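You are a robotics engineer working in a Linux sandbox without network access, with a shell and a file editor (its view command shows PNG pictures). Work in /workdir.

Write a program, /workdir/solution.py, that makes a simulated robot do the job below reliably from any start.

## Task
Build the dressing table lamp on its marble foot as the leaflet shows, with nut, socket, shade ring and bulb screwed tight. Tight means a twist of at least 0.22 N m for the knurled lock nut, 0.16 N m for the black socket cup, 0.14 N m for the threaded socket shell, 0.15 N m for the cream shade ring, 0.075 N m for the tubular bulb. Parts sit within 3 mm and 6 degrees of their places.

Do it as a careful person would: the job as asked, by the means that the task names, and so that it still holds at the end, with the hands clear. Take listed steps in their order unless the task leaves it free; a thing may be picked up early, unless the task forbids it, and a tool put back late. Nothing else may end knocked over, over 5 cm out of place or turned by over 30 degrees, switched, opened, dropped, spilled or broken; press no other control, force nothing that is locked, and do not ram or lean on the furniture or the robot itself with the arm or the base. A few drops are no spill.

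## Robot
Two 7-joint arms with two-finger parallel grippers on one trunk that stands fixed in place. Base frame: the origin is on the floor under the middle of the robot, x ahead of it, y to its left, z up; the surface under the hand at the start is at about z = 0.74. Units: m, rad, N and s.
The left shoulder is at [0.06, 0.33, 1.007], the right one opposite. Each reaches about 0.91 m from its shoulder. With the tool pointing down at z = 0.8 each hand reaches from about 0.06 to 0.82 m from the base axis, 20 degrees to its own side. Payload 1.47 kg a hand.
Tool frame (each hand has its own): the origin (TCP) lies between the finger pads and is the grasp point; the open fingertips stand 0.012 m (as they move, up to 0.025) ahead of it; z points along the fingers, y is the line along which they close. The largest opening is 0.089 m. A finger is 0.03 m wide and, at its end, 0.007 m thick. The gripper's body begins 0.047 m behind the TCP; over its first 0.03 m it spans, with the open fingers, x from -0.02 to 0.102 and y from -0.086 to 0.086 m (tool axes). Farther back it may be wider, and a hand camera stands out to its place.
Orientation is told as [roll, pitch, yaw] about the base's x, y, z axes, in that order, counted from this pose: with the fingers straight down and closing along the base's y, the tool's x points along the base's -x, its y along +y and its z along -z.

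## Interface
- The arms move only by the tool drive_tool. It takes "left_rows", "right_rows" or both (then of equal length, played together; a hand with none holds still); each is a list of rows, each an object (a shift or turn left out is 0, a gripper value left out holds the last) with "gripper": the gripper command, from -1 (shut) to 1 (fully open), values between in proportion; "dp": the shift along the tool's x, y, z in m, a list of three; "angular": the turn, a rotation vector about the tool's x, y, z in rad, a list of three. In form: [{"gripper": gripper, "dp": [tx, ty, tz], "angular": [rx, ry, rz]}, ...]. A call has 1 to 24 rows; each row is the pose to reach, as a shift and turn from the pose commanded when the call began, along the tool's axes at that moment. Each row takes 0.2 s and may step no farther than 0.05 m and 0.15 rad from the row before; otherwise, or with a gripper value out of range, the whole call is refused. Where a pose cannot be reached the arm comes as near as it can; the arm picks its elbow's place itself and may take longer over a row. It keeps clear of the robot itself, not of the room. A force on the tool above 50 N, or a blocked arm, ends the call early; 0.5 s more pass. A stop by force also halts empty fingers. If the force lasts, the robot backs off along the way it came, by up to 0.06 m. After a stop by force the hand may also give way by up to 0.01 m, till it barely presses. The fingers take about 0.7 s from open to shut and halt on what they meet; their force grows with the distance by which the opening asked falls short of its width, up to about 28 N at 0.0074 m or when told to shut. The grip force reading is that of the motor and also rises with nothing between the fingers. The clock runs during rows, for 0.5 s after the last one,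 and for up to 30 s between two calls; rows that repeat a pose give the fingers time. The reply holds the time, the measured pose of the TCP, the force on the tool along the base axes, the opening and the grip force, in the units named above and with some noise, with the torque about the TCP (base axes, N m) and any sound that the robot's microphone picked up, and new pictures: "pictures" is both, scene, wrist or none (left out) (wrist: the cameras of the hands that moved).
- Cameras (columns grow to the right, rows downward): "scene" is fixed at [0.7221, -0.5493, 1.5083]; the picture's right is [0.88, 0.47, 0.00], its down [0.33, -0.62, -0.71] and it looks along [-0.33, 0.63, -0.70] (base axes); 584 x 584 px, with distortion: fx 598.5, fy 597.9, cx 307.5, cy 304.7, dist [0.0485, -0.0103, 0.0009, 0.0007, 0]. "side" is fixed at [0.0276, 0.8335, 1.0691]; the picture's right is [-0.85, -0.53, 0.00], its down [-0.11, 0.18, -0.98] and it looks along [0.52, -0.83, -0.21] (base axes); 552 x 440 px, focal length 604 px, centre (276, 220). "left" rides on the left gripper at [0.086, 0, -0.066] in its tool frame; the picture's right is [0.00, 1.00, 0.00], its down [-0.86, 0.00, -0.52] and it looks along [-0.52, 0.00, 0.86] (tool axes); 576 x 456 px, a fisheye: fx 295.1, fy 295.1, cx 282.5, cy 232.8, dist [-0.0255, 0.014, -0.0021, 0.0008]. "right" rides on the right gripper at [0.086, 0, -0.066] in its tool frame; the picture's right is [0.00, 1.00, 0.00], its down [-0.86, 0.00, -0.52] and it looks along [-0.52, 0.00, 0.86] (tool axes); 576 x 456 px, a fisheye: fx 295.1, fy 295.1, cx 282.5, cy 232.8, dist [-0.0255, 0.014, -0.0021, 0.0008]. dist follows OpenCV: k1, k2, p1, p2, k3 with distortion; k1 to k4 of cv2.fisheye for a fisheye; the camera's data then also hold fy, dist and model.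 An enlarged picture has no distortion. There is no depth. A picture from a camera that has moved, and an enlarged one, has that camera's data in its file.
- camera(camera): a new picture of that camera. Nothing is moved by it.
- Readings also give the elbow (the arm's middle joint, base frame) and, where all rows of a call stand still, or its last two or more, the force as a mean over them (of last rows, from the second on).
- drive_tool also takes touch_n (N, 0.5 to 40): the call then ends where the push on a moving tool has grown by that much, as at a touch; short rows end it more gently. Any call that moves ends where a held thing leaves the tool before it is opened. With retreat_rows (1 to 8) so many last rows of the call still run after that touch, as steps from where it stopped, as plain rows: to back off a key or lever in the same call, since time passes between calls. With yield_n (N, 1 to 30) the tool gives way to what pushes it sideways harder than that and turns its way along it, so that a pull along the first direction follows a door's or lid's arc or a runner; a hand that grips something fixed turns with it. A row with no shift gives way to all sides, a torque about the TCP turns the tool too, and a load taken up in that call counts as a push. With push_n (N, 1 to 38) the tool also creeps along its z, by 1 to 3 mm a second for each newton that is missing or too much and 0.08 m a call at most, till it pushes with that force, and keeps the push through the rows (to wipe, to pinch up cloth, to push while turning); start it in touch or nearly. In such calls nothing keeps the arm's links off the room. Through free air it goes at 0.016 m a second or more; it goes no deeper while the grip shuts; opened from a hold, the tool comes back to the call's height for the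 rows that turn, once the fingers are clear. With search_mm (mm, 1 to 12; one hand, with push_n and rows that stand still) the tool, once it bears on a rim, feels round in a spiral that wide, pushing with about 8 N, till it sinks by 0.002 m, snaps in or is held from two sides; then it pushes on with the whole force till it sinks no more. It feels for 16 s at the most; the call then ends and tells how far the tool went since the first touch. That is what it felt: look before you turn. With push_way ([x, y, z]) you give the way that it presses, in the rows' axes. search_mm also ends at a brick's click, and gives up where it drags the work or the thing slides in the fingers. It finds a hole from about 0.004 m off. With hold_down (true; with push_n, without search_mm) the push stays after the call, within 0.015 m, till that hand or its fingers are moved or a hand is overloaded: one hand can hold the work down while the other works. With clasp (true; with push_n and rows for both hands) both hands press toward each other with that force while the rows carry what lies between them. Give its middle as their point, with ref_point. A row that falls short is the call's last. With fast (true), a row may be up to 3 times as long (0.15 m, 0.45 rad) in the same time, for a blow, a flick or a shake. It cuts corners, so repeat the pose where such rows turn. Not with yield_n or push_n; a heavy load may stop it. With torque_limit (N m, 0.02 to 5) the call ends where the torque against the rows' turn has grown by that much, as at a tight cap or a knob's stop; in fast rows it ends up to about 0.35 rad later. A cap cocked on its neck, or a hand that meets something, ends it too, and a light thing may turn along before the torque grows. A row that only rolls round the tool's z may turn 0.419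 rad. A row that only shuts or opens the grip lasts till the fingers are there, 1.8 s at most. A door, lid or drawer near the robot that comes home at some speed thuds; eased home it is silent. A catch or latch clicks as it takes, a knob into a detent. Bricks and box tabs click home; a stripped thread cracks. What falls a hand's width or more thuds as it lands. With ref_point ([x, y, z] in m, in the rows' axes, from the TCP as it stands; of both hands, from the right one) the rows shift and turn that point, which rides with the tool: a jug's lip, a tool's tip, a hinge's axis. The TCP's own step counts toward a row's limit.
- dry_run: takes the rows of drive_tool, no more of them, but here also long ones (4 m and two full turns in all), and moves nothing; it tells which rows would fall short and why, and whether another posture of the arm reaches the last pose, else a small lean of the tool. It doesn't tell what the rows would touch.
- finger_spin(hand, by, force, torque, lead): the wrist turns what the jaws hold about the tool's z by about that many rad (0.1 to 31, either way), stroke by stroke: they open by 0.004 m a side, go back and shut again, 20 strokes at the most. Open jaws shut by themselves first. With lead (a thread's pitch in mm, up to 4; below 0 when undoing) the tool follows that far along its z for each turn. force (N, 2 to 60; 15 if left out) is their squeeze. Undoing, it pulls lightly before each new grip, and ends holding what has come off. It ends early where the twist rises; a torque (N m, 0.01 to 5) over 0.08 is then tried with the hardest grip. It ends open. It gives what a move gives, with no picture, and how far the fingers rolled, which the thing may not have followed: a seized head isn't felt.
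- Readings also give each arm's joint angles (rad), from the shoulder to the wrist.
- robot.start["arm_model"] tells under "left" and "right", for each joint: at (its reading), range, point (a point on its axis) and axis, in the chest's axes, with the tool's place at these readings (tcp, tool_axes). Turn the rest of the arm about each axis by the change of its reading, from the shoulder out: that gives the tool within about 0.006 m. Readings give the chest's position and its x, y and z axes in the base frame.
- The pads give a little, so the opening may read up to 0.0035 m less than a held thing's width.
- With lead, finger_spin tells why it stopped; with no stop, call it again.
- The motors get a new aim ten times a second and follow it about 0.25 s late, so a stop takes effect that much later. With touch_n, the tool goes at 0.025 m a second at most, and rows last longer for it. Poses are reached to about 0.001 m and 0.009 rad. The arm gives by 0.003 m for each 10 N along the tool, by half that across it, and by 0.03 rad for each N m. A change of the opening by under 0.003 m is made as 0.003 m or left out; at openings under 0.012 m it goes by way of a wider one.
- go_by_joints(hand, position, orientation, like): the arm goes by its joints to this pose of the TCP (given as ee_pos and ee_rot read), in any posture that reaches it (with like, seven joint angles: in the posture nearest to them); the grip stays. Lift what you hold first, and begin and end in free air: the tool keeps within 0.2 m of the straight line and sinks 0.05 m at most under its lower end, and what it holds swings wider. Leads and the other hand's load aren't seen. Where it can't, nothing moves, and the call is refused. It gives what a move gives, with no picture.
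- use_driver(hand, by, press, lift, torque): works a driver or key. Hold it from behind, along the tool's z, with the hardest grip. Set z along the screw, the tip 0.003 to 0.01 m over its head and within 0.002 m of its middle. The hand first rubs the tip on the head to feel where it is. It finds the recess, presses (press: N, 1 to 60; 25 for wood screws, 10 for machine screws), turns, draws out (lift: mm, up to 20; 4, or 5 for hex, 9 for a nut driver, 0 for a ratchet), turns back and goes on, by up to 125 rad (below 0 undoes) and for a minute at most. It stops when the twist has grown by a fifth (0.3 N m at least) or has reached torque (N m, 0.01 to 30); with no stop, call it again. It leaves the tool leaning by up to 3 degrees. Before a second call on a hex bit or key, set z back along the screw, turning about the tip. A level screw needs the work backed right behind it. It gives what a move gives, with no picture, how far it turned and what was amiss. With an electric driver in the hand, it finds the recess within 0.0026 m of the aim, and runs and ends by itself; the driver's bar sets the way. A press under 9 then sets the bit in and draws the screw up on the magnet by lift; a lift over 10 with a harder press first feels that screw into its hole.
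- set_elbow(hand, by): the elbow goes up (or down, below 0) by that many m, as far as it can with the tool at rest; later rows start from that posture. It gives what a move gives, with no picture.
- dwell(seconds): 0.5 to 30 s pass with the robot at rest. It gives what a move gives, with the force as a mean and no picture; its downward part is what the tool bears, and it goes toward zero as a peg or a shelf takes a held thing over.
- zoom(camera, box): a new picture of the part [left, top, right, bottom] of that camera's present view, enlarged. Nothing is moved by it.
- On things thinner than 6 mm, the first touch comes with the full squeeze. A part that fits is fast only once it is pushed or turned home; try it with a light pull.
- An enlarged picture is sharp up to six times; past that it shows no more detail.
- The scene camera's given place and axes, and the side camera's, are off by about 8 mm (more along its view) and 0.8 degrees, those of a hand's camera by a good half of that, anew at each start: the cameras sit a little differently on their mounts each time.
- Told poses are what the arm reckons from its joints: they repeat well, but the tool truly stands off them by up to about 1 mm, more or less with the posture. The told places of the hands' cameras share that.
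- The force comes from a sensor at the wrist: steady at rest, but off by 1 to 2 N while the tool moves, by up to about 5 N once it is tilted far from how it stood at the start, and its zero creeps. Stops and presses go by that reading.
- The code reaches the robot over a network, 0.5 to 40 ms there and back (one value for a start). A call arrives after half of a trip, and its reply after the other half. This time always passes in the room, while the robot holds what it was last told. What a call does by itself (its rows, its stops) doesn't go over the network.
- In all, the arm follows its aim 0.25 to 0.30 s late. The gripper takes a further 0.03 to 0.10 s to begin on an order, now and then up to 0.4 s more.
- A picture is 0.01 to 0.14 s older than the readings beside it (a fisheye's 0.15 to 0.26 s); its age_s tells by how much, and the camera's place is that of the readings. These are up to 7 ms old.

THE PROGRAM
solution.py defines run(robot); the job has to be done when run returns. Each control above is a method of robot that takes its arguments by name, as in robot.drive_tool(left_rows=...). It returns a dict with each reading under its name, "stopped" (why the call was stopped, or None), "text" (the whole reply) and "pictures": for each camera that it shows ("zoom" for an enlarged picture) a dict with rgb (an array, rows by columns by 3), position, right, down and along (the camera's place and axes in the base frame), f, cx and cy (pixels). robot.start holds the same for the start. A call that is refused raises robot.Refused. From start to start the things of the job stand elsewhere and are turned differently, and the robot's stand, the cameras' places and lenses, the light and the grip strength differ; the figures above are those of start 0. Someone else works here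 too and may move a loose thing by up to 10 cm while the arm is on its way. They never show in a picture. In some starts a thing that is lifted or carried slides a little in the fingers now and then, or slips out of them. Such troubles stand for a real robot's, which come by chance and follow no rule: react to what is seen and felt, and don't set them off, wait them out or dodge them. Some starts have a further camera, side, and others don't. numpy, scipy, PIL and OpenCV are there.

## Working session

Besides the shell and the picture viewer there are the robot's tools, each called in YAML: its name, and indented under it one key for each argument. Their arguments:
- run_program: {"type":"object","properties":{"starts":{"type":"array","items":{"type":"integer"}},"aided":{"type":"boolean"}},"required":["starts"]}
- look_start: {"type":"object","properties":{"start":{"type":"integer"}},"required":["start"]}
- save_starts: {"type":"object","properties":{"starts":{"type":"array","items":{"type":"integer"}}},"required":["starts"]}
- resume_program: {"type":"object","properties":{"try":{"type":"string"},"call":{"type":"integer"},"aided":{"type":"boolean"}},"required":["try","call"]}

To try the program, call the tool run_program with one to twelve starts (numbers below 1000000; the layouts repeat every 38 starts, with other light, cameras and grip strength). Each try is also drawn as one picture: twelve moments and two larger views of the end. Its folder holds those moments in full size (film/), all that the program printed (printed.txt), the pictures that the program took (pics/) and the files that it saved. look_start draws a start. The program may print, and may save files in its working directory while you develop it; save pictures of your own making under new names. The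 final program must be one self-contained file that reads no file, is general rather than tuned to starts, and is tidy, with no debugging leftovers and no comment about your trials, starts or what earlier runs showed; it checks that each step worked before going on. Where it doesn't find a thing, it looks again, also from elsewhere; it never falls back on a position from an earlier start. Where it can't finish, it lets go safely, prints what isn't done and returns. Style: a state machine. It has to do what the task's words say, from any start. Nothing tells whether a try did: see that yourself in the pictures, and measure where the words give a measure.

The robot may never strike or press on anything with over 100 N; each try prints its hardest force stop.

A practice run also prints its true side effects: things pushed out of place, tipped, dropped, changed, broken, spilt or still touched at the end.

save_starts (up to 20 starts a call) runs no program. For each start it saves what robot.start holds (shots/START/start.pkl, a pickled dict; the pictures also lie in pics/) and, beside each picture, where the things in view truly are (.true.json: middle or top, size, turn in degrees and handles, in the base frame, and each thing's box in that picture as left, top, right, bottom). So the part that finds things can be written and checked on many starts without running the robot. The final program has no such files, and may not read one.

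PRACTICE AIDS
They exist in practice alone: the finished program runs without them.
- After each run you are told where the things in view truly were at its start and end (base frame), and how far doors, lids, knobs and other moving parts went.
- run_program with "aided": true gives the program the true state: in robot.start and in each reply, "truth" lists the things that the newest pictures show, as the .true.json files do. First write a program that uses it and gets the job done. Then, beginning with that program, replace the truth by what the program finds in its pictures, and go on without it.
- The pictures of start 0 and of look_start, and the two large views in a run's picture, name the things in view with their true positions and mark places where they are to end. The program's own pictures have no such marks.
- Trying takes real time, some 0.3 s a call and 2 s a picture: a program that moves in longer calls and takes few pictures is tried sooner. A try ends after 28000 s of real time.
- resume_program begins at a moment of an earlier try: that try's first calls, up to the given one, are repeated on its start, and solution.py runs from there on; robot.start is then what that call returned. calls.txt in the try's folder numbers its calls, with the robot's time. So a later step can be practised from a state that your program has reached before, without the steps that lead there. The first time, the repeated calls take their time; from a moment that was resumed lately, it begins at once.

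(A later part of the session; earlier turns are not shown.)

```bash
cd /workdir; cat src/h_job.py; cat dev/trace.py dev/faults.py dev/build.py dev/ed.py dev/tr.sh
```

```text
# ---------------------------------------------------------------- the job

PAD_CREEP = 0.0003


class State(Enum):
    CLEAR_VIEW = auto()
    FIND_FOOT = auto()
    CALIBRATE = auto()
    CHOOSE = auto()
    SURVEY = auto()
    APPROACH = auto()
    PICK = auto()
    SET_DOWN = auto()
    ALIGN = auto()
    PUT_ON = auto()
    SCREW = auto()
    UNSCREW = auto()
    CHECK = auto()
    RECOVER = auto()
    INSPECT = auto()
    PUT_BACK = auto()
    PARK = auto()
    GIVE_UP = auto()
    END = auto()


class Job:
    """The state machine: each state has a method of its name, which returns the next state."""

    STATIONS = [(-0.06, 0.14), (-0.06, -0.14), (0.06, -0.22), (0.06, 0.22), (-0.12, 0.3),
                (-0.12, -0.3), (0.1, -0.03), (-0.14, 0.03)]
    ROUND_THE_FOOT = [(2.3, 0), (1.2, -0.45), (0.75, 0), (-0.75, 0), (-1.2, 0.45), (-2.3, 0)]
    PATIENCE = 12

    def __init__(self, robot):
        readings = dict(robot.start)
        self.arms = [Arm(robot, side, readings) for side in ("right", "left")]
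        self.bench = Bench([arm.chain.shoulder for arm in self.arms])
        self.uncalibrated = list(self.arms)
        self.to_do = list(LEAFLET)
        self.stations, self.shunned = [], []
        self.thing = self.grasp = self.seat = self.axis_seen = self.failed = None
        self.troubles = self.approaches = 0
        self.turns = 0.0

    def run(self):
        state = State.CLEAR_VIEW
        while state is not State.END:
            if self.troubles > 2 * self.PATIENCE:
                state = State.GIVE_UP
            try:
                state = getattr(self, state.name.lower())()
            except (Trouble, ValueError, IndexError, cv2.error) as trouble:
                self.note(trouble)
                if state is not State.RECOVER:
                    self.failed = state
                state = State.END if state is State.GIVE_UP else State.RECOVER
        if self.to_do:
            print("Not done:", ", ".join(step.shape.name for step in self.to_do))
        else:
            print("The lamp is built.")

    def note(self, trouble):
        print(f"Trouble: {trouble}.")
        self.troubles += 1

    @property
    def step(self):
        return self.to_do[0]

    @property
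    def name(self):
        return self.step.shape.name

    @property
    def expected(self):
        return [step.shape for step in self.to_do] + STANDS

    @property
    def onto(self):
        """The thing on the lamp that centres the next part."""
        if self.step.onto is ROD_END:
            return Thing(ROD_END, self.bench.on_lamp(MAT_Z + FOOT.height - ROD_END.height / 2))
        return next(thing for thing in self.bench.lamp if thing.shape is self.step.onto)

    @property
    def other_yaw(self):
        """A turn that makes each new try come from another side."""
        return wrap(1.3 * self.troubles)

    def go(self, arm, pose, gap=None):
        """Brings the arm to the pose, with the other one out of the way."""
        relief = self.bench.relief()
        if self.arm is not arm and not self.arm.is_home:
            self.arm.travel(self.arm.home, relief)
        self.arm = arm
        arm.travel(pose, relief, gap)

    def look_at(self, target, distance, yaw, arms, leans=(0, 0.3, -0.3), spread=np.pi):
        """Points an empty hand at the target. Returns whether one of these arms could do so."""
        relief, yaws = self.bench.relief(), [y for y in around(yaw) if abs(y - yaw) <= spread]
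        for arm in arms:
            for pose in viewpoints(arm, target, distance, yaws, leans, relief):
                self.go(arm, pose, FULL_GAP)
                return True
        return False

    def rise(self, over=0.0):
        """Draws the hand straight up, till it and its load are clear of what stands below."""
        arm = self.arm
        points = np.vstack([arm.p + fingertips(arm.gap) @ arm.R.T, arm.p,
                            *([arm.load.carried(arm.pose).points] if arm.load else [])])
        below = self.bench.relief(margin=0.02).close[cell_of(points)].max()
        arm.move(arm.pose.shifted(UP * max(max(below, over) + 0.02 - points[:, 2].min(), 0)), 0.015)

    def release(self):
        arm = self.arm
        arm.load = None
        if self.grasp and arm.gap < self.grasp.opening - 0.003:
            arm.set_gap(self.grasp.opening)

    def plan_search(self, near=None):
        """Lines up the places over which to look, the nearest to that point first."""
        self.stations = [self.bench.on_lamp(MAT_Z) + (x, y, 0) for x, y in self.STATIONS]
        if near is not None:
            self.stations.append(np.r_[near[:2], MAT_Z])
            self.stations.sort(key=lambda station: np.linalg.norm(station - near))

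    def clear_view(self):
        for arm in self.arms if self.troubles % 2 else self.arms[::-1]:
            arm.move(arm.pose.at_height(max(arm.p[2], 1.1)))
            arm.swing(arm.home)
        self.arm = self.arms[self.troubles // 2 % 2]
        return State.FIND_FOOT

    def find_foot(self):
        arm, bench = self.arm, self.bench
        height = max(1.12, bench.lamp_top + 0.13) if bench.lamp else 1.12
        arm.move(arm.pose.at_height(height))
        for x, outwards in ((0.38, 0.04), (0.42, 0.14), (0.34, -0.06)):
            arm.swing(arm.chain.pose_at(np.array([x, outwards * arm.outwards, height]), 0))
            arm.move(arm.pose)
            plan = arm.plan_view()
            bench.take_in(plan)
            for patch in patches(grown(plan.odd & plan.mat, -0.045))[:1]:
                point = np.r_[CELLS[patch].mean(axis=0), MAT_Z]
                sight = plan.view.p - point
                point[:2] += (FOOT_Z - MAT_Z) * sight[:2] / sight[2]
                view = arm.zoom(point + UP * 0.06, 0.14)
                foot = resting(foot_in(view, point), view.p, MAT_Z)
                if foot.match > 0.4:
                    bench.place_lamp(foot)
                    return State.CALIBRATE if self.uncalibrated else State.RECOVER
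        raise Trouble("the marble foot is not in sight")

    def calibrate(self):
        arm, foot, views = self.uncalibrated[0], self.bench.foot, []
        for yaw, lean in self.ROUND_THE_FOOT:
            yaw = arm.chain.bearing(foot.p) + np.pi + yaw * arm.outwards
            if self.look_at(foot.p, 0.15, yaw, [arm], (lean, lean / 2, 0), spread=0.6):
                views.append(arm.zoom(foot.p, 0.115))
        foot = fit_mount(arm, foot, views) if len(views) > 3 else None
        if foot is None or foot.match < 0.35:
            arm.mount_error[:] = 0
            raise Trouble("the views of the foot do not agree")
        self.bench.place_lamp(foot)
        self.bench.mat_seen[:] = False
        self.uncalibrated.remove(arm)
        self.plan_search()
        return State.CALIBRATE if self.uncalibrated else State.CHOOSE

    def choose(self):
        if not self.to_do or self.troubles > self.PATIENCE:
            return State.PARK
        if self.stations and self.bench.missing(self.expected, SURE):
            return State.SURVEY
        self.stations = []
        things = [thing for thing in self.bench.things if thing.shape is self.step.shape]
        if not things:
            self.note(f"the {self.name} is not in sight")
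            return State.INSPECT
        self.thing = max(things, key=lambda thing: thing.match + thing.is_flat)
        return State.APPROACH

    def survey(self):
        bench, target = self.bench, self.stations.pop(0)
        yaw = self.other_yaw if self.troubles > 2 else 0
        if self.look_at(target, 0.37, yaw, nearest_first(self.arms, target)):
            plan = self.arm.plan_view()
            bench.take_in(plan)
            bench.forget_moved(plan)
            bench.identify(plan, self.arm.zoom, self.expected)
        return State.CHOOSE

    def approach(self):
        thing, bench = self.thing, self.bench
        self.approaches += 1
        if self.approaches % 6 == 0:
            raise Trouble(f"the {self.name} is hard to come by")
        grasp = self.grasp = plan_grasp(bench, self.arms, self.step, thing, self.shunned)
        if grasp is None:
            if not self.shunned:
                bench.reject(thing)
                self.plan_search(thing.p)
            self.shunned = []
            raise Trouble(f"there is no way to take the {self.name}")
        self.go(grasp.arm, above(grasp.pose, thing), grasp.opening)
        seen = examine(grasp.arm, thing, bench)
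        if seen is None or seen.shape is not thing.shape:
            bench.reject(thing)
            bench.things += [seen] if seen else []
            self.note(f"the {self.name} is not where it was")
            self.plan_search(thing.p)
            return State.CHOOSE
        bench.things = [other for other in bench.apart_from(seen) if other is not thing] + [seen]
        swing = np.cross(thing.axis, seen.axis) * np.sign(thing.axis @ seen.axis)
        if (seen.is_flat != thing.is_flat or abs(seen.tilt - thing.tilt) > 1
                or np.linalg.norm(seen.p - thing.p) > 0.006 or np.linalg.norm(swing) > 0.12):
            return State.CHOOSE
        self.thing = seen
        grasp.pose = carrying(grasp.arm, grasp.load, seen.p,
                              *attitude_of(turn(swing) @ grasp.pose.R))
        return State.PICK

    def pick(self):
        arm, grasp, thing = self.arm, self.grasp, self.thing
        arm.move(above(grasp.pose, thing))
        arm.move(grasp.pose, 0.004, touch_n=6)
        if arm.p[2] > grasp.pose.p[2] + 0.004:
            raise Trouble(f"the hand met something on its way down to the {self.name}")
        arm.set_gap(0)
        if not -0.005 < arm.gap - grasp.load.shape.width < 0.003:
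            raise Trouble(f"the fingers missed the {self.name}")
        held = thing.moved(UP * PAD_CREEP).seen_from(arm.pose)
        arm.load = Thing(grasp.load.shape, held.p * (1, 0, 1),
                         frame_about(grasp.load.R[:, 2], held.R[:, 0]))
        self.bench.things.remove(thing)
        arm.move(above(grasp.pose, thing), 0.015)
        return State.SET_DOWN if grasp.set_down else State.ALIGN

    def set_down(self):
        arm, pose = self.arm, self.grasp.set_down
        planned = arm.load.carried(pose)
        self.go(arm, above(pose, planned))
        arm.load = measure_load(arm)
        if abs(arm.load.carried(pose).axis @ planned.axis) < 0.95:
            self.note(f"the {self.name} has swung round in the fingers")
            return State.PUT_BACK
        if planned.tilt < 0.1 and LEAST_LEAN < uprighting(arm.load)[0] < MOST_LEAN:
            pose = carrying(arm, arm.load, planned.p, pose.yaw, *uprighting(arm.load))
        pose = landed(pose, arm.load)
        arm.move(pose.at_height(max(arm.p[2], pose.p[2] + 0.02)))
        arm.move(pose.shifted(-UP * 0.014), 0.002, touch_n=4)
        self.bench.things.append(let_go(arm.load.carried(arm.pose)))
        self.release()
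        self.rise()
        return State.CHOOSE

    def align(self):
        arm, step, onto = self.arm, self.step, self.onto
        planner = Planner(self.bench, self.arms, step, leeway=TIGHT)
        wanted = arm.pose.yaw + self.other_yaw
        yaws = square_yaws(arm.load, onto, wanted) if step.shape is CORE else around(wanted)
        seats = list(planner.seat_poses(arm, arm.load, yaws))
        if not seats:
            raise Trouble(f"there is no room to put on the {self.name}")
        seat, _ = min(seats, key=lambda seat: abs(seat[0].yaw - wanted) + 10 * seat[1])
        self.go(arm, seat.shifted(UP * planner.rise))
        for _ in range(3):
            arm.load = measure_load(arm)
            if arm.load.match < 0.3 or not suits(step, arm.load, 0.003):
                self.note(f"the {self.name} has slid in the fingers")
                return State.PUT_BACK
            onto = measure_lamp(arm, onto, self.bench.lamp)
            if onto.match < 0.3:
                self.note("the lamp is not where it was")
                return State.FIND_FOOT
            yaw = square_yaws(arm.load, onto, seat.yaw)[0] if step.shape is CORE else seat.yaw
            seat = carrying(arm, arm.load, self.centred(onto), yaw, *uprighting(arm.load))
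            over, was = seat.shifted(UP * planner.rise), arm.pose
            if (np.linalg.norm(over.p - was.p) < 0.004
                    and np.abs(over.attitude - was.attitude).max() < 0.1):
                break
            arm.move(over)
        self.seat = seat
        return State.PUT_ON

    def centred(self, seen):
        """The place for the next part: on the thing seen, as near to the lamp's axis as it may be."""
        off = (self.onto.p - self.bench.foot.p)[:2] * (self.step.play > 0)
        self.axis_seen = seen.p[:2] - off
        return np.r_[seen.p[:2] - unit(off) * min(np.linalg.norm(off), self.step.play), self.step.rest]

    def put_on(self):
        arm, step, seat = self.arm, self.step, self.seat
        entry = self.bench.lamp_top + 0.004 + step.shape.height / 2
        arm.move(seat.shifted(UP * (entry - step.rest)), 0.02)
        touches, beyond = 0, 0.002
        while arm.p[2] > seat.p[2] + 0.0012 and touches < 2 and beyond < 0.007:
            touches += arm.move(seat.shifted(-UP * beyond), 0.0015, touch_n=8)
            beyond += 0.002
        if arm.p[2] > seat.p[2] + 0.0033:
            raise Trouble(f"the {self.name} did not go down")
        self.thing = replace(arm.load, p=arm.load.p * (1, 0, 1)).carried(arm.pose).aligned(UP)
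        self.turns = 0.0
        arm.move(seat.at_height(arm.p[2] - 0.0003))
        self.release()
        return State.SCREW if step.thread else State.CHECK

    def upright_grip(self):
        """The hand upright round the part on the lamp, as low as it is once that is home."""
        step = self.step
        return Pose(np.r_[self.thing.p[:2], MAT_Z + step.seat + step.tips
                          + tip_reach(step.shape.width)], self.arm.pose.yaw)

    def screw(self):
        arm, thread, home = self.arm, self.step.thread, self.upright_grip()
        if abs(arm.pose.lean) + abs(arm.pose.roll) > 0.1:
            arm.move(above(arm.pose, self.thing))
            arm.move(above(home, self.thing))
        stopped = None
        while not stopped and self.turns < thread.turns + 3:
            left = max(thread.turns - self.turns, 1)
            arm.move(self.upright_grip().shifted(UP * left * thread.lead), 0.02)
            reply = arm.spin(by=min(31, 2 * np.pi * (left + 0.5)), lead=1000 * thread.lead,
                             torque=thread.torque)
            self.turns += max(reply["fingers rolled"] / (2 * np.pi), 0.05)
            stopped = reply["stopped"]
        if stopped and "torque asked for" not in stopped:
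            raise Trouble(stopped)
        if stopped and self.turns > thread.turns - 0.75:
            return State.CHECK
        self.note(f"the {self.name} has not caught its thread")
        return State.UNSCREW

    def unscrew(self):
        arm, thread = self.arm, self.step.thread
        for _ in range(4):
            arm.spin(by=-31, lead=-1000 * thread.lead)
            if arm.gap < self.step.shape.width + 0.003:
                thing = replace(self.thing, p=np.r_[self.thing.p[:2], self.step.rest + 0.002])
                arm.load = thing.seen_from(arm.pose)
                return State.RECOVER
        raise Trouble(f"the {self.name} does not come off")

    def check(self):
        step, lamp = self.step, self.bench.lamp
        thing = replace(self.thing, p=np.r_[self.thing.p[:2], step.home])
        self.rise(over=thing.points[:, 2].max())
        seen = measure_lamp(self.arm, thing, lamp)
        if seen.match < 0.4 or np.linalg.norm(seen.p - thing.p) > 0.004:
            raise Trouble(f"the {self.name} is not to be seen in its place")
        off = seen.p[:2] - self.axis_seen
        if step.play and np.linalg.norm(off) > 0.0022 and self.troubles < 3:
            self.note(f"the {self.name} is off centre")
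            return self.take_again(seen)
        lamp.append(replace(seen, p=np.r_[self.bench.foot.p[:2] + off, step.home]))
        self.to_do.pop(0)
        self.troubles = self.approaches = 0
        self.shunned, self.bench.rejected = [], []
        return State.CHOOSE

    def take_again(self, thing):
        self.thing = thing
        self.bench.things.append(thing)
        pose = self.upright_grip()
        self.grasp = Grasp(self.arm, pose, thing.seen_from(pose), thing.shape.width + AMPLE.opening)
        return State.PICK

    def recover(self):
        arm, failed = self.arm, self.failed
        self.failed = None
        if self.uncalibrated:
            return State.CLEAR_VIEW if self.troubles <= self.PATIENCE else State.END
        if arm.is_holding:
            self.rise()
            is_stuck = self.troubles % 3 == 0 or self.troubles > self.PATIENCE
            return State.PUT_BACK if is_stuck or self.grasp.set_down else State.ALIGN
        is_lost = arm.load is not None
        if is_lost:
            self.plan_search(arm.p)
        if failed in (State.APPROACH, State.PICK) and self.grasp:
            self.shunned.append(self.grasp)
        self.release()
        self.rise()
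        is_on_lamp = failed in (State.SCREW, State.UNSCREW, State.CHECK, State.INSPECT)
        return State.INSPECT if is_lost or is_on_lamp else State.CHOOSE

    def inspect(self):
        """Looks for a lost part on the lamp and on its foot, before searching the table."""
        bench, step = self.bench, self.step
        if self.troubles > self.PATIENCE:
            return State.PARK
        target = bench.on_lamp(step.rest)
        distance = max(bench.lamp_top - step.rest, step.shape.height / 2) + 0.06
        if not self.look_at(target, distance, self.other_yaw, nearest_first(self.arms, target)):
            raise Trouble("the lamp cannot be looked at")
        seen = measure_lamp(self.arm, Thing(step.shape, target), bench.lamp)
        if seen.match > 0.55:
            self.thing, self.axis_seen = seen, bench.foot.p[:2]
            return State.SCREW if step.thread else State.CHECK
        if measure_lamp(self.arm, self.onto, bench.lamp).match < 0.3:
            self.note("the lamp is not where it was")
            return State.FIND_FOOT
        if not self.stations:
            bench.things = []
            self.plan_search()
        bench.things += search_foot(self.arm, step.shape, bench)
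        return State.CHOOSE

    def put_back(self):
        """Finds a place for the held part, else the one it came from, to take it afresh."""
        arm, planner = self.arm, Planner(self.bench, self.arms, self.step)
        poses = (planner.set_down_pose(arm, arm.load, lean) for lean in resting_leans(arm.load))
        self.grasp.set_down = next(filter(None, poses), self.grasp.pose)
        return State.SET_DOWN

    def park(self):
        self.go(self.arm, self.arm.home)
        return State.END

    def give_up(self):
        """Lowers what the hand still holds till it rests on something, and lets go of it."""
        arm = self.arm
        if arm.is_holding:
            arm.move(landed(arm.pose, arm.load).shifted(-UP * 0.014), 0.004, touch_n=4)
            self.bench.things.append(arm.load.carried(arm.pose))
        self.release()
        self.rise()
        return State.END


def run(robot):
    Job(robot).run()


# ---- dev only
import sys,os,pickle,time,traceback
sys.path.insert(0,'/workdir/dev')
from devlog import Logged,log,conv
_ctx={'n':0}
def _d(t): return 'None' if t is None else '%s p=%s ax=%s m=%.2f'%(t.shape.name.split()[-1],np.round(t.p*1000,1).tolist(),np.round(t.R[:,2],3).tolist(),t.match)+(' spin=%.1f'%np.degrees(np.arctan2(t.R[1,0],t.R[0,0])) if t.shape.square is not None else '')
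def _tr(t):
    T=[x for x in (_ctx['robot'].truth or []) if t is not None and x['name'].split()[-1]==t.shape.name.split()[-1]]
    if not T: return ''
    x=min(T,key=lambda x:np.linalg.norm(t.p-x['centre'])); return 'ERR %s tilt %.0f/%s yaw %s'%(np.round((t.p-x['centre'])*1000,1).tolist(),np.degrees(t.tilt),x['tilt'],x['yaw'])
def _pk(t): return t and (t.shape.name,t.p,t.R,t.match)
def _cv(v): return dict(conv(v),hand=(v.blockers[0].p,v.blockers[0].R,v.blockers[0].gap),cast=v.cast,n=_ctx['robot'].n)
def _save(kind,**k):
    pickle.dump(dict(k,kind=kind,view=_ctx['last'],err=_ctx['arm'].mount_error.copy(),truth=_ctx['robot'].truth),open('v%03d_%s.pkl'%(_ctx['robot'].n,kind),'wb'))
_view=Arm.view
def _view2(self,pic):
    v=_view(self,pic); c=_cv(v); c['rgb']=None; _ctx['last']=c; _ctx['arm']=self
    cv2.imwrite('v%03d.png'%_ctx['robot'].n,v.rgb[...,::-1]); return v
Arm.view=_view2
_examine,_measure_load,_measure_lamp,_plan_grasp,_calibrate,_identify=examine,measure_load,measure_lamp,plan_grasp,fit_mount,Bench.identify
def examine(arm,thing,bench):
    r=_examine(arm,thing,bench); log('examine',_d(thing),'->',_d(r),_tr(r or thing)); _save('examine',thing=_pk(thing),got=_pk(r),others=[_pk(t) for t in bench.things+bench.lamp if t is not thing],mat=cv2.minAreaRect(cv2.findNonZero(bench.mat.astype(np.uint8)))); return r
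def measure_load(arm,*a):
    was=arm.load
    try: r=_measure_load(arm,*a)
    except Trouble: _save('load',thing=_pk(was),got=None); raise
    log('load',_d(was),'->',_d(r),_tr(r.carried(arm.pose))); _save('load',thing=_pk(was),got=_pk(r)); return r
def measure_lamp(arm,thing,lamp,*a,**k):
    r=_measure_lamp(arm,thing,lamp,*a,**k); log('lamp',_d(thing),'->',_d(r),_tr(r)); _save('lamp',thing=_pk(thing),got=_pk(r),others=[_pk(t) for t in lamp],load=_pk(arm.load)); return r
def plan_grasp(*a):
    g=_plan_grasp(*a); g and log('grasp',g.arm.side,g.pose.p,g.pose.attitude,'firm %.1f open %.0f'%(1000*firmness(g.load),1000*g.opening),*(['down',g.set_down.p,g.set_down.attitude] if g.set_down else [])); return g
def fit_mount(arm,foot,views):
    r=_calibrate(arm,foot,views); log('cal',len(views),_d(r),arm.mount_error,_tr(r)); return r
def _identify2(self,plan,zoom,expected,*a):
    _save('plan',things=[_pk(t) for t in self.things],lamp=[_pk(t) for t in self.lamp]); T0=_ctx['robot'].truth; old=list(self.things); _identify(self,plan,zoom,expected,*a); _ctx['robot'].truth=T0
    for t in self.things:
        if t not in old: log('found',_d(t),_tr(t))
    log('missing',[m.name for m in self.missing(expected)])
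Bench.identify=_identify2
def _wrap(name):
    f=getattr(Job,name)
    def g(self):
        log('=====',name.upper(),self.to_do[0].shape.name if self.to_do else '','troubles',self.troubles)
        try: return f(self)
        except Trouble as e: raise
    setattr(Job,name,g)
for _s in State:
    if _s is not State.END: _wrap(_s.name.lower())
_note=Job.note
def _note2(self,t): log('!!!!! TROUBLE',t,*([traceback.format_exc()] if not isinstance(t,(str,Trouble)) else [])); _note(self,t)
Job.note=_note2
_run=run
def run(robot):
    _ctx['robot']=robot=Logged(robot)
    try: _run(robot)
    except Exception: log('!!!!! CRASH',traceback.format_exc()); raise
    log('END')


# ---- dev only: fault injection, to practise the recoveries
_f={'seen':set()}
def _rng(job):
    if 'rng' not in _f:
        r=_f['rng']=np.random.default_rng(int(_ctx['robot'].start['pictures']['scene']['rgb'].sum()))
        _f['drop']={i for i in range(15) if r.random()<(0.9 if i==14 else 0.2)}
        _f['lamp']=r.integers(1,15) if r.random()<0.4 else None
        _f['cross']=r.choice([6,7,9,11,12]) if r.random()<0.5 else None
        log('FAULTS',sorted(_f['drop']),_f['lamp'],_f['cross'])
    return _f['rng']
_align=Job.align
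def _align2(self):
    r=_rng(self); i=15-len(self.to_do); arm=self.arm
    if i in _f['drop']:
        _f['drop'].remove(i); log('FAULT drop',self.name)
        try: arm.move(arm.pose.shifted(UP*r.uniform(0.0,0.09)))
        except Trouble: pass
        load,arm.load=arm.load,None; arm.set_gap(arm.gap+0.005); arm.load=load; arm.set_gap(0)
    if i==_f['lamp']:
        _f['lamp']=None; by=heading(r.uniform(0,6.28))*r.uniform(0.02,0.07); log('FAULT lamp',by)
        self.bench.place_lamp(self.bench.foot.moved(by))
    return _align(self)
Job.align=_align2
_screw=Job.screw
def _screw2(self):
    if 15-len(self.to_do)==_f.get('cross'):
        _f['cross']=None; log('FAULT cross'); arm=self.arm; real=arm.spin
        def spin(**k):
            del arm.spin; return dict(real(**dict(k,by=4.0)),stopped='the twist at the wrist rose to the torque asked for')
        arm.spin=spin
    return _screw(self)
Job.screw=_screw2
import sys,glob
fs=sorted(glob.glob('/workdir/src/*.py'))
extra=sys.argv[1:]
open('/workdir/solution.py','w').write(''.join(open(f).read() for f in fs+extra))
def edit(p,*pairs):
    p=p if p.startswith('/') else '/workdir/src/'+p
    s=open(p).read()
    for a,b in pairs:
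        assert s.count(a)==1,(p,a,s.count(a)); s=s.replace(a,b)
    open(p,'w').write(s)
#!/bin/bash
# tr.sh glob pattern before after
for d in runs/$1; do sed 's/ p=/ /g; s/ax=\[-\?0.0, -\?0.0, -\?1.0\]//g; s/drive_tool/dt/; s/go_by_joints/gj/; s/ t[0-9.]* [0-9.]*+[0-9.]* / /; s/ \[\(-\?[0-9.]*,\)\{6\}-\?[0-9.]*\]//; s/{.touch_n.: \([0-9]*\)}/T\1/' $d/log.txt | grep -v ' zoom ' | grep -B$3 -A$4 -- "$2" | cut -c1-${5:-190} | sed "s/^/${d##*start}: /"; done
```

```bash
cd /workdir; grep -h -A0 '^ *lamp\| lamp ' runs/02[123]_start*/log.txt | head -3; python3 - <<'E'
import re,glob,collections
import numpy as np
D=collections.defaultdict(list)
for f in sorted(glob.glob('/workdir/runs/02[0123]_start*/log.txt')):
    st=''
    for l in open(f):
        m=re.search(r'===== (\w+)',l)
        if m: st=m.group(1)
        m=re.search(r'lamp (\S+) p=.*-> \S+ p=.* m=([0-9.]+).*',l)
        if m:
            e=re.search(r'ERR \[(.*?)\]',l)
            D[st,m.group(1)].append((float(m.group(2)),f.split('/')[-2],e and e.group(1)))
for k,v in sorted(D.items()):
    v.sort(key=lambda x:x[0]); print(k,len(v),[ (a,b[:3]+b[9:]) for a,b,c in v[:7]], 'med',np.median([x[0] for x in v]))
E
```

```text
# lamp end p=[392.3, -83.4, 891.0] ax=[0.0, 0.0, 1.0] m=0.00 -> end p=[392.3, -83.7, 891.0] ax=[0.0, 0.0, 1.0] m=0.88 
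--
# lamp plinth p=[392.2, -84.6, 781.0] ax=[0.0, 0.0, 1.0] m=0.86 -> plinth p=[392.7, -84.1, 781.0] ax=[-0.0, -0.0, 1.0] m=0.72 ERR [-0.3, 0.9, -0.0] tilt 0/0 yaw 105.0
('ALIGN', 'chimney') 35 [(0.78, '02314'), (0.78, '02324'), (0.79, '02010'), (0.79, '0218'), (0.79, '02328'), (0.8, '02115'), (0.81, '02113')] med 0.82
('ALIGN', 'core') 43 [(0.79, '02336'), (0.8, '02115'), (0.8, '02228'), (0.8, '02232'), (0.8, '02328'), (0.81, '02010'), (0.81, '0202')] med 0.82
('ALIGN', 'cup') 45 [(0.79, '02112'), (0.79, '0214'), (0.79, '02225'), (0.8, '0207'), (0.8, '0235'), (0.81, '02014'), (0.81, '02033')] med 0.82
('ALIGN', 'dish') 41 [(0.85, '02234'), (0.87, '02010'), (0.88, '02014'), (0.88, '02115'), (0.88, '02121'), (0.89, '0207'), (0.89, '02225')] med 0.9
('ALIGN', 'end') 356 [(0.1, '02322'), (0.1, '0237'), (0.39, '02320'), (0.41, '02320'), (0.71, '02324'), (0.73, '0202'), (0.73, '0212')] med 0.87
('ALIGN', 'ring') 47 [(0.52, '02333'), (0.52, '02333'), (0.76, '02014'), (0.77, '02225'), (0.78, '02336'), (0.79, '02033'), (0.79, '0229')] med 0.82
('ALIGN', 'shell') 89 [(0.08, '02328'), (0.1, '02336'), (0.63, '02211'), (0.66, '02212'), (0.66, '0229'), (0.66, '02328'), (0.68, '0202')] med 0.76
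('CHECK', 'ball') 44 [(0.63, '02228'), (0.63, '02328'), (0.63, '02336'), (0.64, '02033'), (0.65, '0229'), (0.66, '02113'), (0.67, '02024')] med 0.69
('CHECK', 'bead') 43 [(0.75, '02333'), (0.75, '02336'), (0.76, '02113'), (0.76, '02234'), (0.77, '02033'), (0.77, '0207'), (0.77, '02211')] med 0.79
('CHECK', 'bulb') 42 [(0.74, '02333'), (0.75, '02228'), (0.76, '02229'), (0.77, '02014'), (0.77, '02112'), (0.77, '0218'), (0.77, '02227')] med 0.8
('CHECK', 'chimney') 41 [(0.77, '02020'), (0.77, '02231'), (0.77, '02235'), (0.78, '02014'), (0.78, '02234'), (0.78, '02320'), (0.78, '02336')] med 0.82
('CHECK', 'core') 43 [(0.82, '02010'), (0.82, '02115'), (0.82, '02231'), (0.82, '0229'), (0.82, '02328'), (0.83, '02020'), (0.83, '0207')] med 0.85
('CHECK', 'crown') 35 [(0.79, '02014'), (0.79, '02314'), (0.79, '02328'), (0.8, '02119'), (0.8, '02225'), (0.8, '0229'), (0.8, '02333')] med 0.83
('CHECK', 'cup') 43 [(0.77, '02024'), (0.8, '0214'), (0.8, '02212'), (0.8, '02324'), (0.8, '02332'), (0.8, '02336'), (0.81, '0202')] med 0.82
('CHECK', 'dish') 42 [(0.77, '02336'), (0.79, '02010'), (0.79, '02014'), (0.81, '0202'), (0.81, '02314'), (0.82, '02235'), (0.83, '02225')] med 0.86
('CHECK', 'drum') 44 [(0.71, '02229'), (0.73, '0237'), (0.75, '02119'), (0.75, '02121'), (0.76, '02228'), (0.77, '02014'), (0.77, '02020')] med 0.8
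('CHECK', 'nut') 44 [(0.75, '0202'), (0.75, '02033'), (0.75, '02115'), (0.75, '02229'), (0.75, '02336'), (0.76, '02010'), (0.76, '02123')] med 0.77
('CHECK', 'plinth') 44 [(0.69, '02229'), (0.7, '02235'), (0.71, '02014'), (0.71, '0207'), (0.71, '0237'), (0.72, '02111'), (0.72, '02227')] med 0.74
('CHECK', 'ring') 42 [(0.73, '02024'), (0.73, '0207'), (0.77, '02020'), (0.77, '0218'), (0.77, '02333'), (0.77, '0237'), (0.78, '02228')] med 0.81
('CHECK', 'shell') 43 [(0.73, '0202'), (0.73, '0212'), (0.74, '02336'), (0.75, '0229'), (0.75, '0231'), (0.75, '02328'), (0.76, '02014')] med 0.78
('CHECK', 'spacer') 87 [(0.69, '02231'), (0.7, '02014'), (0.71, '0202'), (0.71, '02119'), (0.71, '02123'), (0.71, '0235'), (0.72, '02026')] med 0.75
('INSPECT', 'ball') 5 [(0.13, '02336'), (0.15, '02337'), (0.15, '0235'), (0.16, '0237'), (0.18, '02026')] med 0.15
('INSPECT', 'bead') 2 [(0.27, '02332'), (0.28, '02322')] med 0.275
('INSPECT', 'bulb') 2 [(0.18, '02314'), (0.19, '02322')] med 0.185
('INSPECT', 'chimney') 20 [(0.17, '02322'), (0.22, '02324'), (0.81, '02328'), (0.82, '02333'), (0.82, '0235'), (0.83, '02014'), (0.83, '02314')] med 0.85
('INSPECT', 'core') 6 [(0.17, '02336'), (0.19, '02320'), (0.2, '02314'), (0.82, '02333'), (0.88, '02314'), (0.88, '02328')] med 0.51
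('INSPECT', 'crown') 18 [(0.27, '02328'), (0.29, '02328'), (0.3, '02014'), (0.3, '02320'), (0.31, '02314'), (0.32, '0231'), (0.32, '0237')] med 0.35
('INSPECT', 'cup') 3 [(0.76, '02336'), (0.78, '02314'), (0.83, '02320')] med 0.78
('INSPECT', 'dish') 8 [(0.16, '02328'), (0.18, '0231'), (0.18, '0237'), (0.19, '02314'), (0.19, '02332'), (0.26, '02333'), (0.9, '02322')] med 0.19
('INSPECT', 'drum') 5 [(0.19, '02320'), (0.21, '02314'), (0.21, '0235'), (0.23, '02337'), (0.26, '02333')] med 0.21
('INSPECT', 'end') 32 [(0.06, '02320'), (0.84, '02322'), (0.84, '02336'), (0.86, '02322'), (0.87, '02322'), (0.87, '02333'), (0.88, '02332')] med 0.89
('INSPECT', 'nut') 10 [(0.16, '02320'), (0.24, '02336'), (0.24, '02336'), (0.26, '02332'), (0.34, '02322'), (0.35, '02336'), (0.42, '02320')] med 0.345
('INSPECT', 'plinth') 6 [(0.07, '02336'), (0.08, '02014'), (0.08, '02336'), (0.09, '02320'), (0.12, '02332'), (0.17, '0229')] med 0.08499999999999999
('INSPECT', 'ring') 4 [(0.44, '02320'), (0.45, '02324'), (0.82, '02322'), (0.83, '02314')] med 0.635
('INSPECT', 'shell') 11 [(0.27, '02328'), (0.29, '02314'), (0.3, '02333'), (0.77, '02333'), (0.78, '02320'), (0.82, '0231'), (0.82, '02314')] med 0.82
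('INSPECT', 'spacer') 6 [(0.24, '02322'), (0.25, '02332'), (0.29, '02337'), (0.3, '02322'), (0.33, '02333'), (0.35, '02337')] med 0.295
```

```bash
cd /workdir; dev/tr.sh '023_start33' 'did not go down' 14 4 200 | head -70
```

```text
33: 574 dt r  [0.5972,-0.116,0.8609] [-0.002,-0.002,-2.222] [0.7,0.4,-1.8] 0.0376  
33: 575 dt r T6 [0.5981,-0.1162,0.8082] [-0.002,-0.002,-2.222] [1.0,0.0,-1.7] 0.0376  
33: 576 dt r  [0.598,-0.1162,0.8081] [-0.002,-0.002,-2.222] [1.0,0.0,-1.8] 0.0217  
33: 577 dt r  [0.598,-0.1162,0.8604] [-0.002,-0.002,-2.222] [0.6,0.1,-2.3] 0.0217  
33: # ===== ALIGN bulb troubles 0
33: 578 dt r  [0.5977,-0.116,1.0358] [-0.002,-0.002,-2.222] [0.9,0.0,-2.0] 0.0217  
33: 579 gj r  [0.5449,0.0652,1.0481] [-0.002,-0.002,-2.222] [0.5,-0.1,-1.7] 0.0217  
33: 580 dt r  [0.5453,0.0647,1.0479] [-0.002,-0.002,-2.222] [0.7,-0.1,-2.3] 0.0217  
33: # load bulb [0.1, -0.0, 24.8]  m=0.00 -> bulb [-0.3, -0.3, 24.7]  m=0.72 ERR [-1.2, -1.4, 0.2] tilt 0/0 yaw -145.0
33: # lamp ring [545.3, 65.3, 935.5]  m=0.77 -> ring [545.8, 63.8, 935.5]  m=0.52 ERR [3.8, -1.2, 0.5] tilt 0/0 yaw 19.0
33: # ===== PUT_ON bulb troubles 0
33: 583 dt r  [0.5457,0.0637,1.0122] [-0.002,-0.002,-2.222] [0.5,0.3,-2.1] 0.0217  
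33: 584 dt r T8 [0.546,0.0638,1.0079] [-0.002,-0.002,-2.222] [0.7,-0.2,-1.1] 0.0217 stopped in row 9 (right hand): TOUCH 
33: 585 dt r T8 [0.546,0.0639,1.0079] [0.0,0.002,-2.222] [1.0,0.1,-1.4] 0.0217 stopped in row 6 (right hand): TOUCH 
33: # !!!!! TROUBLE the bulb did not go down
33: # ===== RECOVER bulb troubles 1
33: 586 dt r  [0.5459,0.0637,1.027] [0.0,0.002,-2.222] [0.5,0.2,-1.9] 0.0217  
33: # ===== ALIGN bulb troubles 1
33: 587 dt r  [0.5459,0.0638,1.0519] [0.0,0.003,-2.222] [0.7,0.1,-1.8] 0.0217  
33: 588 gj r  [0.545,0.0649,1.0481] [0.0,0.002,-0.922] [0.9,-0.2,-1.7] 0.0217  
33: 589 dt r  [0.5449,0.065,1.0478] [0.0,0.001,-0.923] [0.9,0.1,-1.8] 0.0217  
33: # load bulb [-0.3, -0.3, 24.7]  m=0.72 -> bulb [1.6, -0.4, 24.8] ax=[0.0, 0.001, -1.0] m=0.75 ERR [-0.4, 0.0, 0.0] tilt 0/0 yaw -71.0
33: # lamp ring [545.3, 65.3, 935.5]  m=0.77 -> ring [545.5, 68.6, 935.5]  m=0.52 ERR [3.5, 3.6, 0.5] tilt 0/0 yaw 19.0
33: # ===== PUT_ON bulb troubles 1
33: 592 dt r  [0.5466,0.0676,1.0117] [0.0,0.001,-0.923] [0.8,-0.2,-2.2] 0.0217  
33: 593 dt r T8 [0.5468,0.0677,1.0078] [0.004,0.002,-0.923] [1.0,-0.1,-1.0] 0.0217 stopped in row 9 (right hand): TOUCH 
33: 594 dt r T8 [0.5468,0.0677,1.0078] [0.004,0.002,-0.923] [0.7,-0.1,-1.4] 0.0217 stopped in row 6 (right hand): TOUCH 
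33: # !!!!! TROUBLE the bulb did not go down
33: # ===== RECOVER bulb troubles 2
33: 595 dt r  [0.5466,0.0676,1.0273] [0.004,0.002,-0.923] [1.2,0.1,-1.8] 0.0217  
33: # ===== ALIGN bulb troubles 2
33: 596 dt r  [0.547,0.0673,1.0522] [0.004,0.002,-0.923] [0.6,0.1,-1.9] 0.0217  
```

```bash
cd /workdir; grep -n '# lamp\|TROUBLE\|FAULT\|# cal' runs/023_start33/log.txt | sed 's/ax=\[[^]]*\]//g' | cut -c1-170 | sed -n '1,4p;40,80p'
```

```text
31:# cal 6 foot p=[541.9, 64.6, 825.5]  m=0.74 [ 0.0049 -0.0019  0.0024  0.0033 -0.004   0.0073] ERR [-1.1, -0.4, 0.5] tilt 0/0 yaw -90.0
54:# cal 6 foot p=[545.1, 65.2, 825.5]  m=0.65 [-0.0017 -0.0053 -0.      0.0004 -0.0066  0.0096] ERR [2.1, 0.2, 0.5] tilt 0/0 yaw -90.0
183:# FAULTS [3, 4, 9, 10, 14] None None
191:# lamp end p=[545.1, 65.2, 891.0]  m=0.00 -> end p=[542.5, 63.3, 891.0]  m=0.86 
715:# !!!!! TROUBLE the gallery dish has slipped out of the fingers
726:# lamp dish p=[545.1, 65.2, 928.0]  m=0.00 -> dish p=[544.7, 62.3, 928.0]  m=0.26 ERR [94.7, 322.3, 177.0] tilt 0/12 yaw 178.0
728:# lamp shell p=[545.2, 64.5, 931.0]  m=0.76 -> shell p=[544.0, 65.0, 931.0]  m=0.77 ERR [2.0, 0.0, -0.0] tilt 0/0 yaw 167.0
794:# lamp shell p=[545.2, 64.5, 931.0]  m=0.76 -> shell p=[543.5, 64.8, 931.0]  m=0.75 ERR [1.5, -0.2, -0.0] tilt 0/0 yaw 167.0
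803:# lamp dish p=[543.7, 64.8, 928.0]  m=0.79 -> dish p=[543.7, 65.0, 928.0]  m=0.84 ERR [1.7, -0.0, -0.0] tilt 0/0 yaw -94.0
827:# lamp shell p=[545.2, 64.5, 931.0]  m=0.76 -> shell p=[541.3, 63.6, 931.0]  m=0.68 ERR [-0.7, -1.4, 0.0] tilt 0/0 yaw 167.0
841:# lamp ring p=[540.9, 64.9, 935.5]  m=0.79 -> ring p=[541.5, 63.7, 935.5]  m=0.77 ERR [-0.5, -1.3, 0.5] tilt 0/0 yaw 19.0
863:# lamp ring p=[545.3, 65.3, 935.5]  m=0.77 -> ring p=[545.8, 63.8, 935.5]  m=0.52 ERR [3.8, -1.2, 0.5] tilt 0/0 yaw 19.0
868:# !!!!! TROUBLE the bulb did not go down
878:# lamp ring p=[545.3, 65.3, 935.5]  m=0.77 -> ring p=[545.5, 68.6, 935.5]  m=0.52 ERR [3.5, 3.6, 0.5] tilt 0/0 yaw 19.0
883:# !!!!! TROUBLE the bulb did not go down
893:# lamp ring p=[545.3, 65.3, 935.5]  m=0.77 -> ring p=[541.3, 64.2, 935.5]  m=0.82 ERR [-0.7, -0.8, 0.5] tilt 0/0 yaw 19.0
905:# lamp bulb p=[541.4, 64.8, 964.0]  m=0.85 -> bulb p=[541.2, 63.5, 964.0]  m=0.74 ERR [-0.8, -1.5, 0.0] tilt 0/0 yaw -17.0
955:# lamp dish p=[545.3, 65.4, 928.0]  m=0.84 -> dish p=[543.4, 65.8, 928.0]  m=0.91 ERR [1.4, 0.8, -0.0] tilt 0/0 yaw -98.0
966:# lamp chimney p=[544.1, 65.0, 968.5]  m=0.79 -> chimney p=[544.1, 65.6, 968.5]  m=0.80 ERR [1.1, 0.6, 0.5] tilt 0/180 yaw -143.0
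1004:# FAULT drop brass crown
1008:# !!!!! TROUBLE the brass crown has slipped out of the fingers
1018:# lamp crown p=[545.1, 65.2, 1018.0]  m=0.00 -> crown p=[544.7, 66.7, 1018.0]  m=0.36 ERR [113.7, -270.3, 255.0] tilt 0/0 yaw -152.0
1020:# lamp chimney p=[546.0, 65.2, 968.5]  m=0.80 -> chimney p=[544.3, 65.6, 968.5]  m=0.82 ERR [1.3, 0.6, 0.5] tilt 0/180 yaw -143.0
1057:# lamp chimney p=[546.0, 65.2, 968.5]  m=0.80 -> chimney p=[544.5, 65.4, 968.5]  m=0.81 ERR [1.5, 0.4, 0.5] tilt 0/180 yaw -143.0
1066:# lamp crown p=[542.9, 64.9, 1018.0]  m=0.71 -> crown p=[544.7, 66.1, 1018.0]  m=0.80 ERR [0.7, 0.1, -0.0] tilt 0/0 yaw 177.0
```

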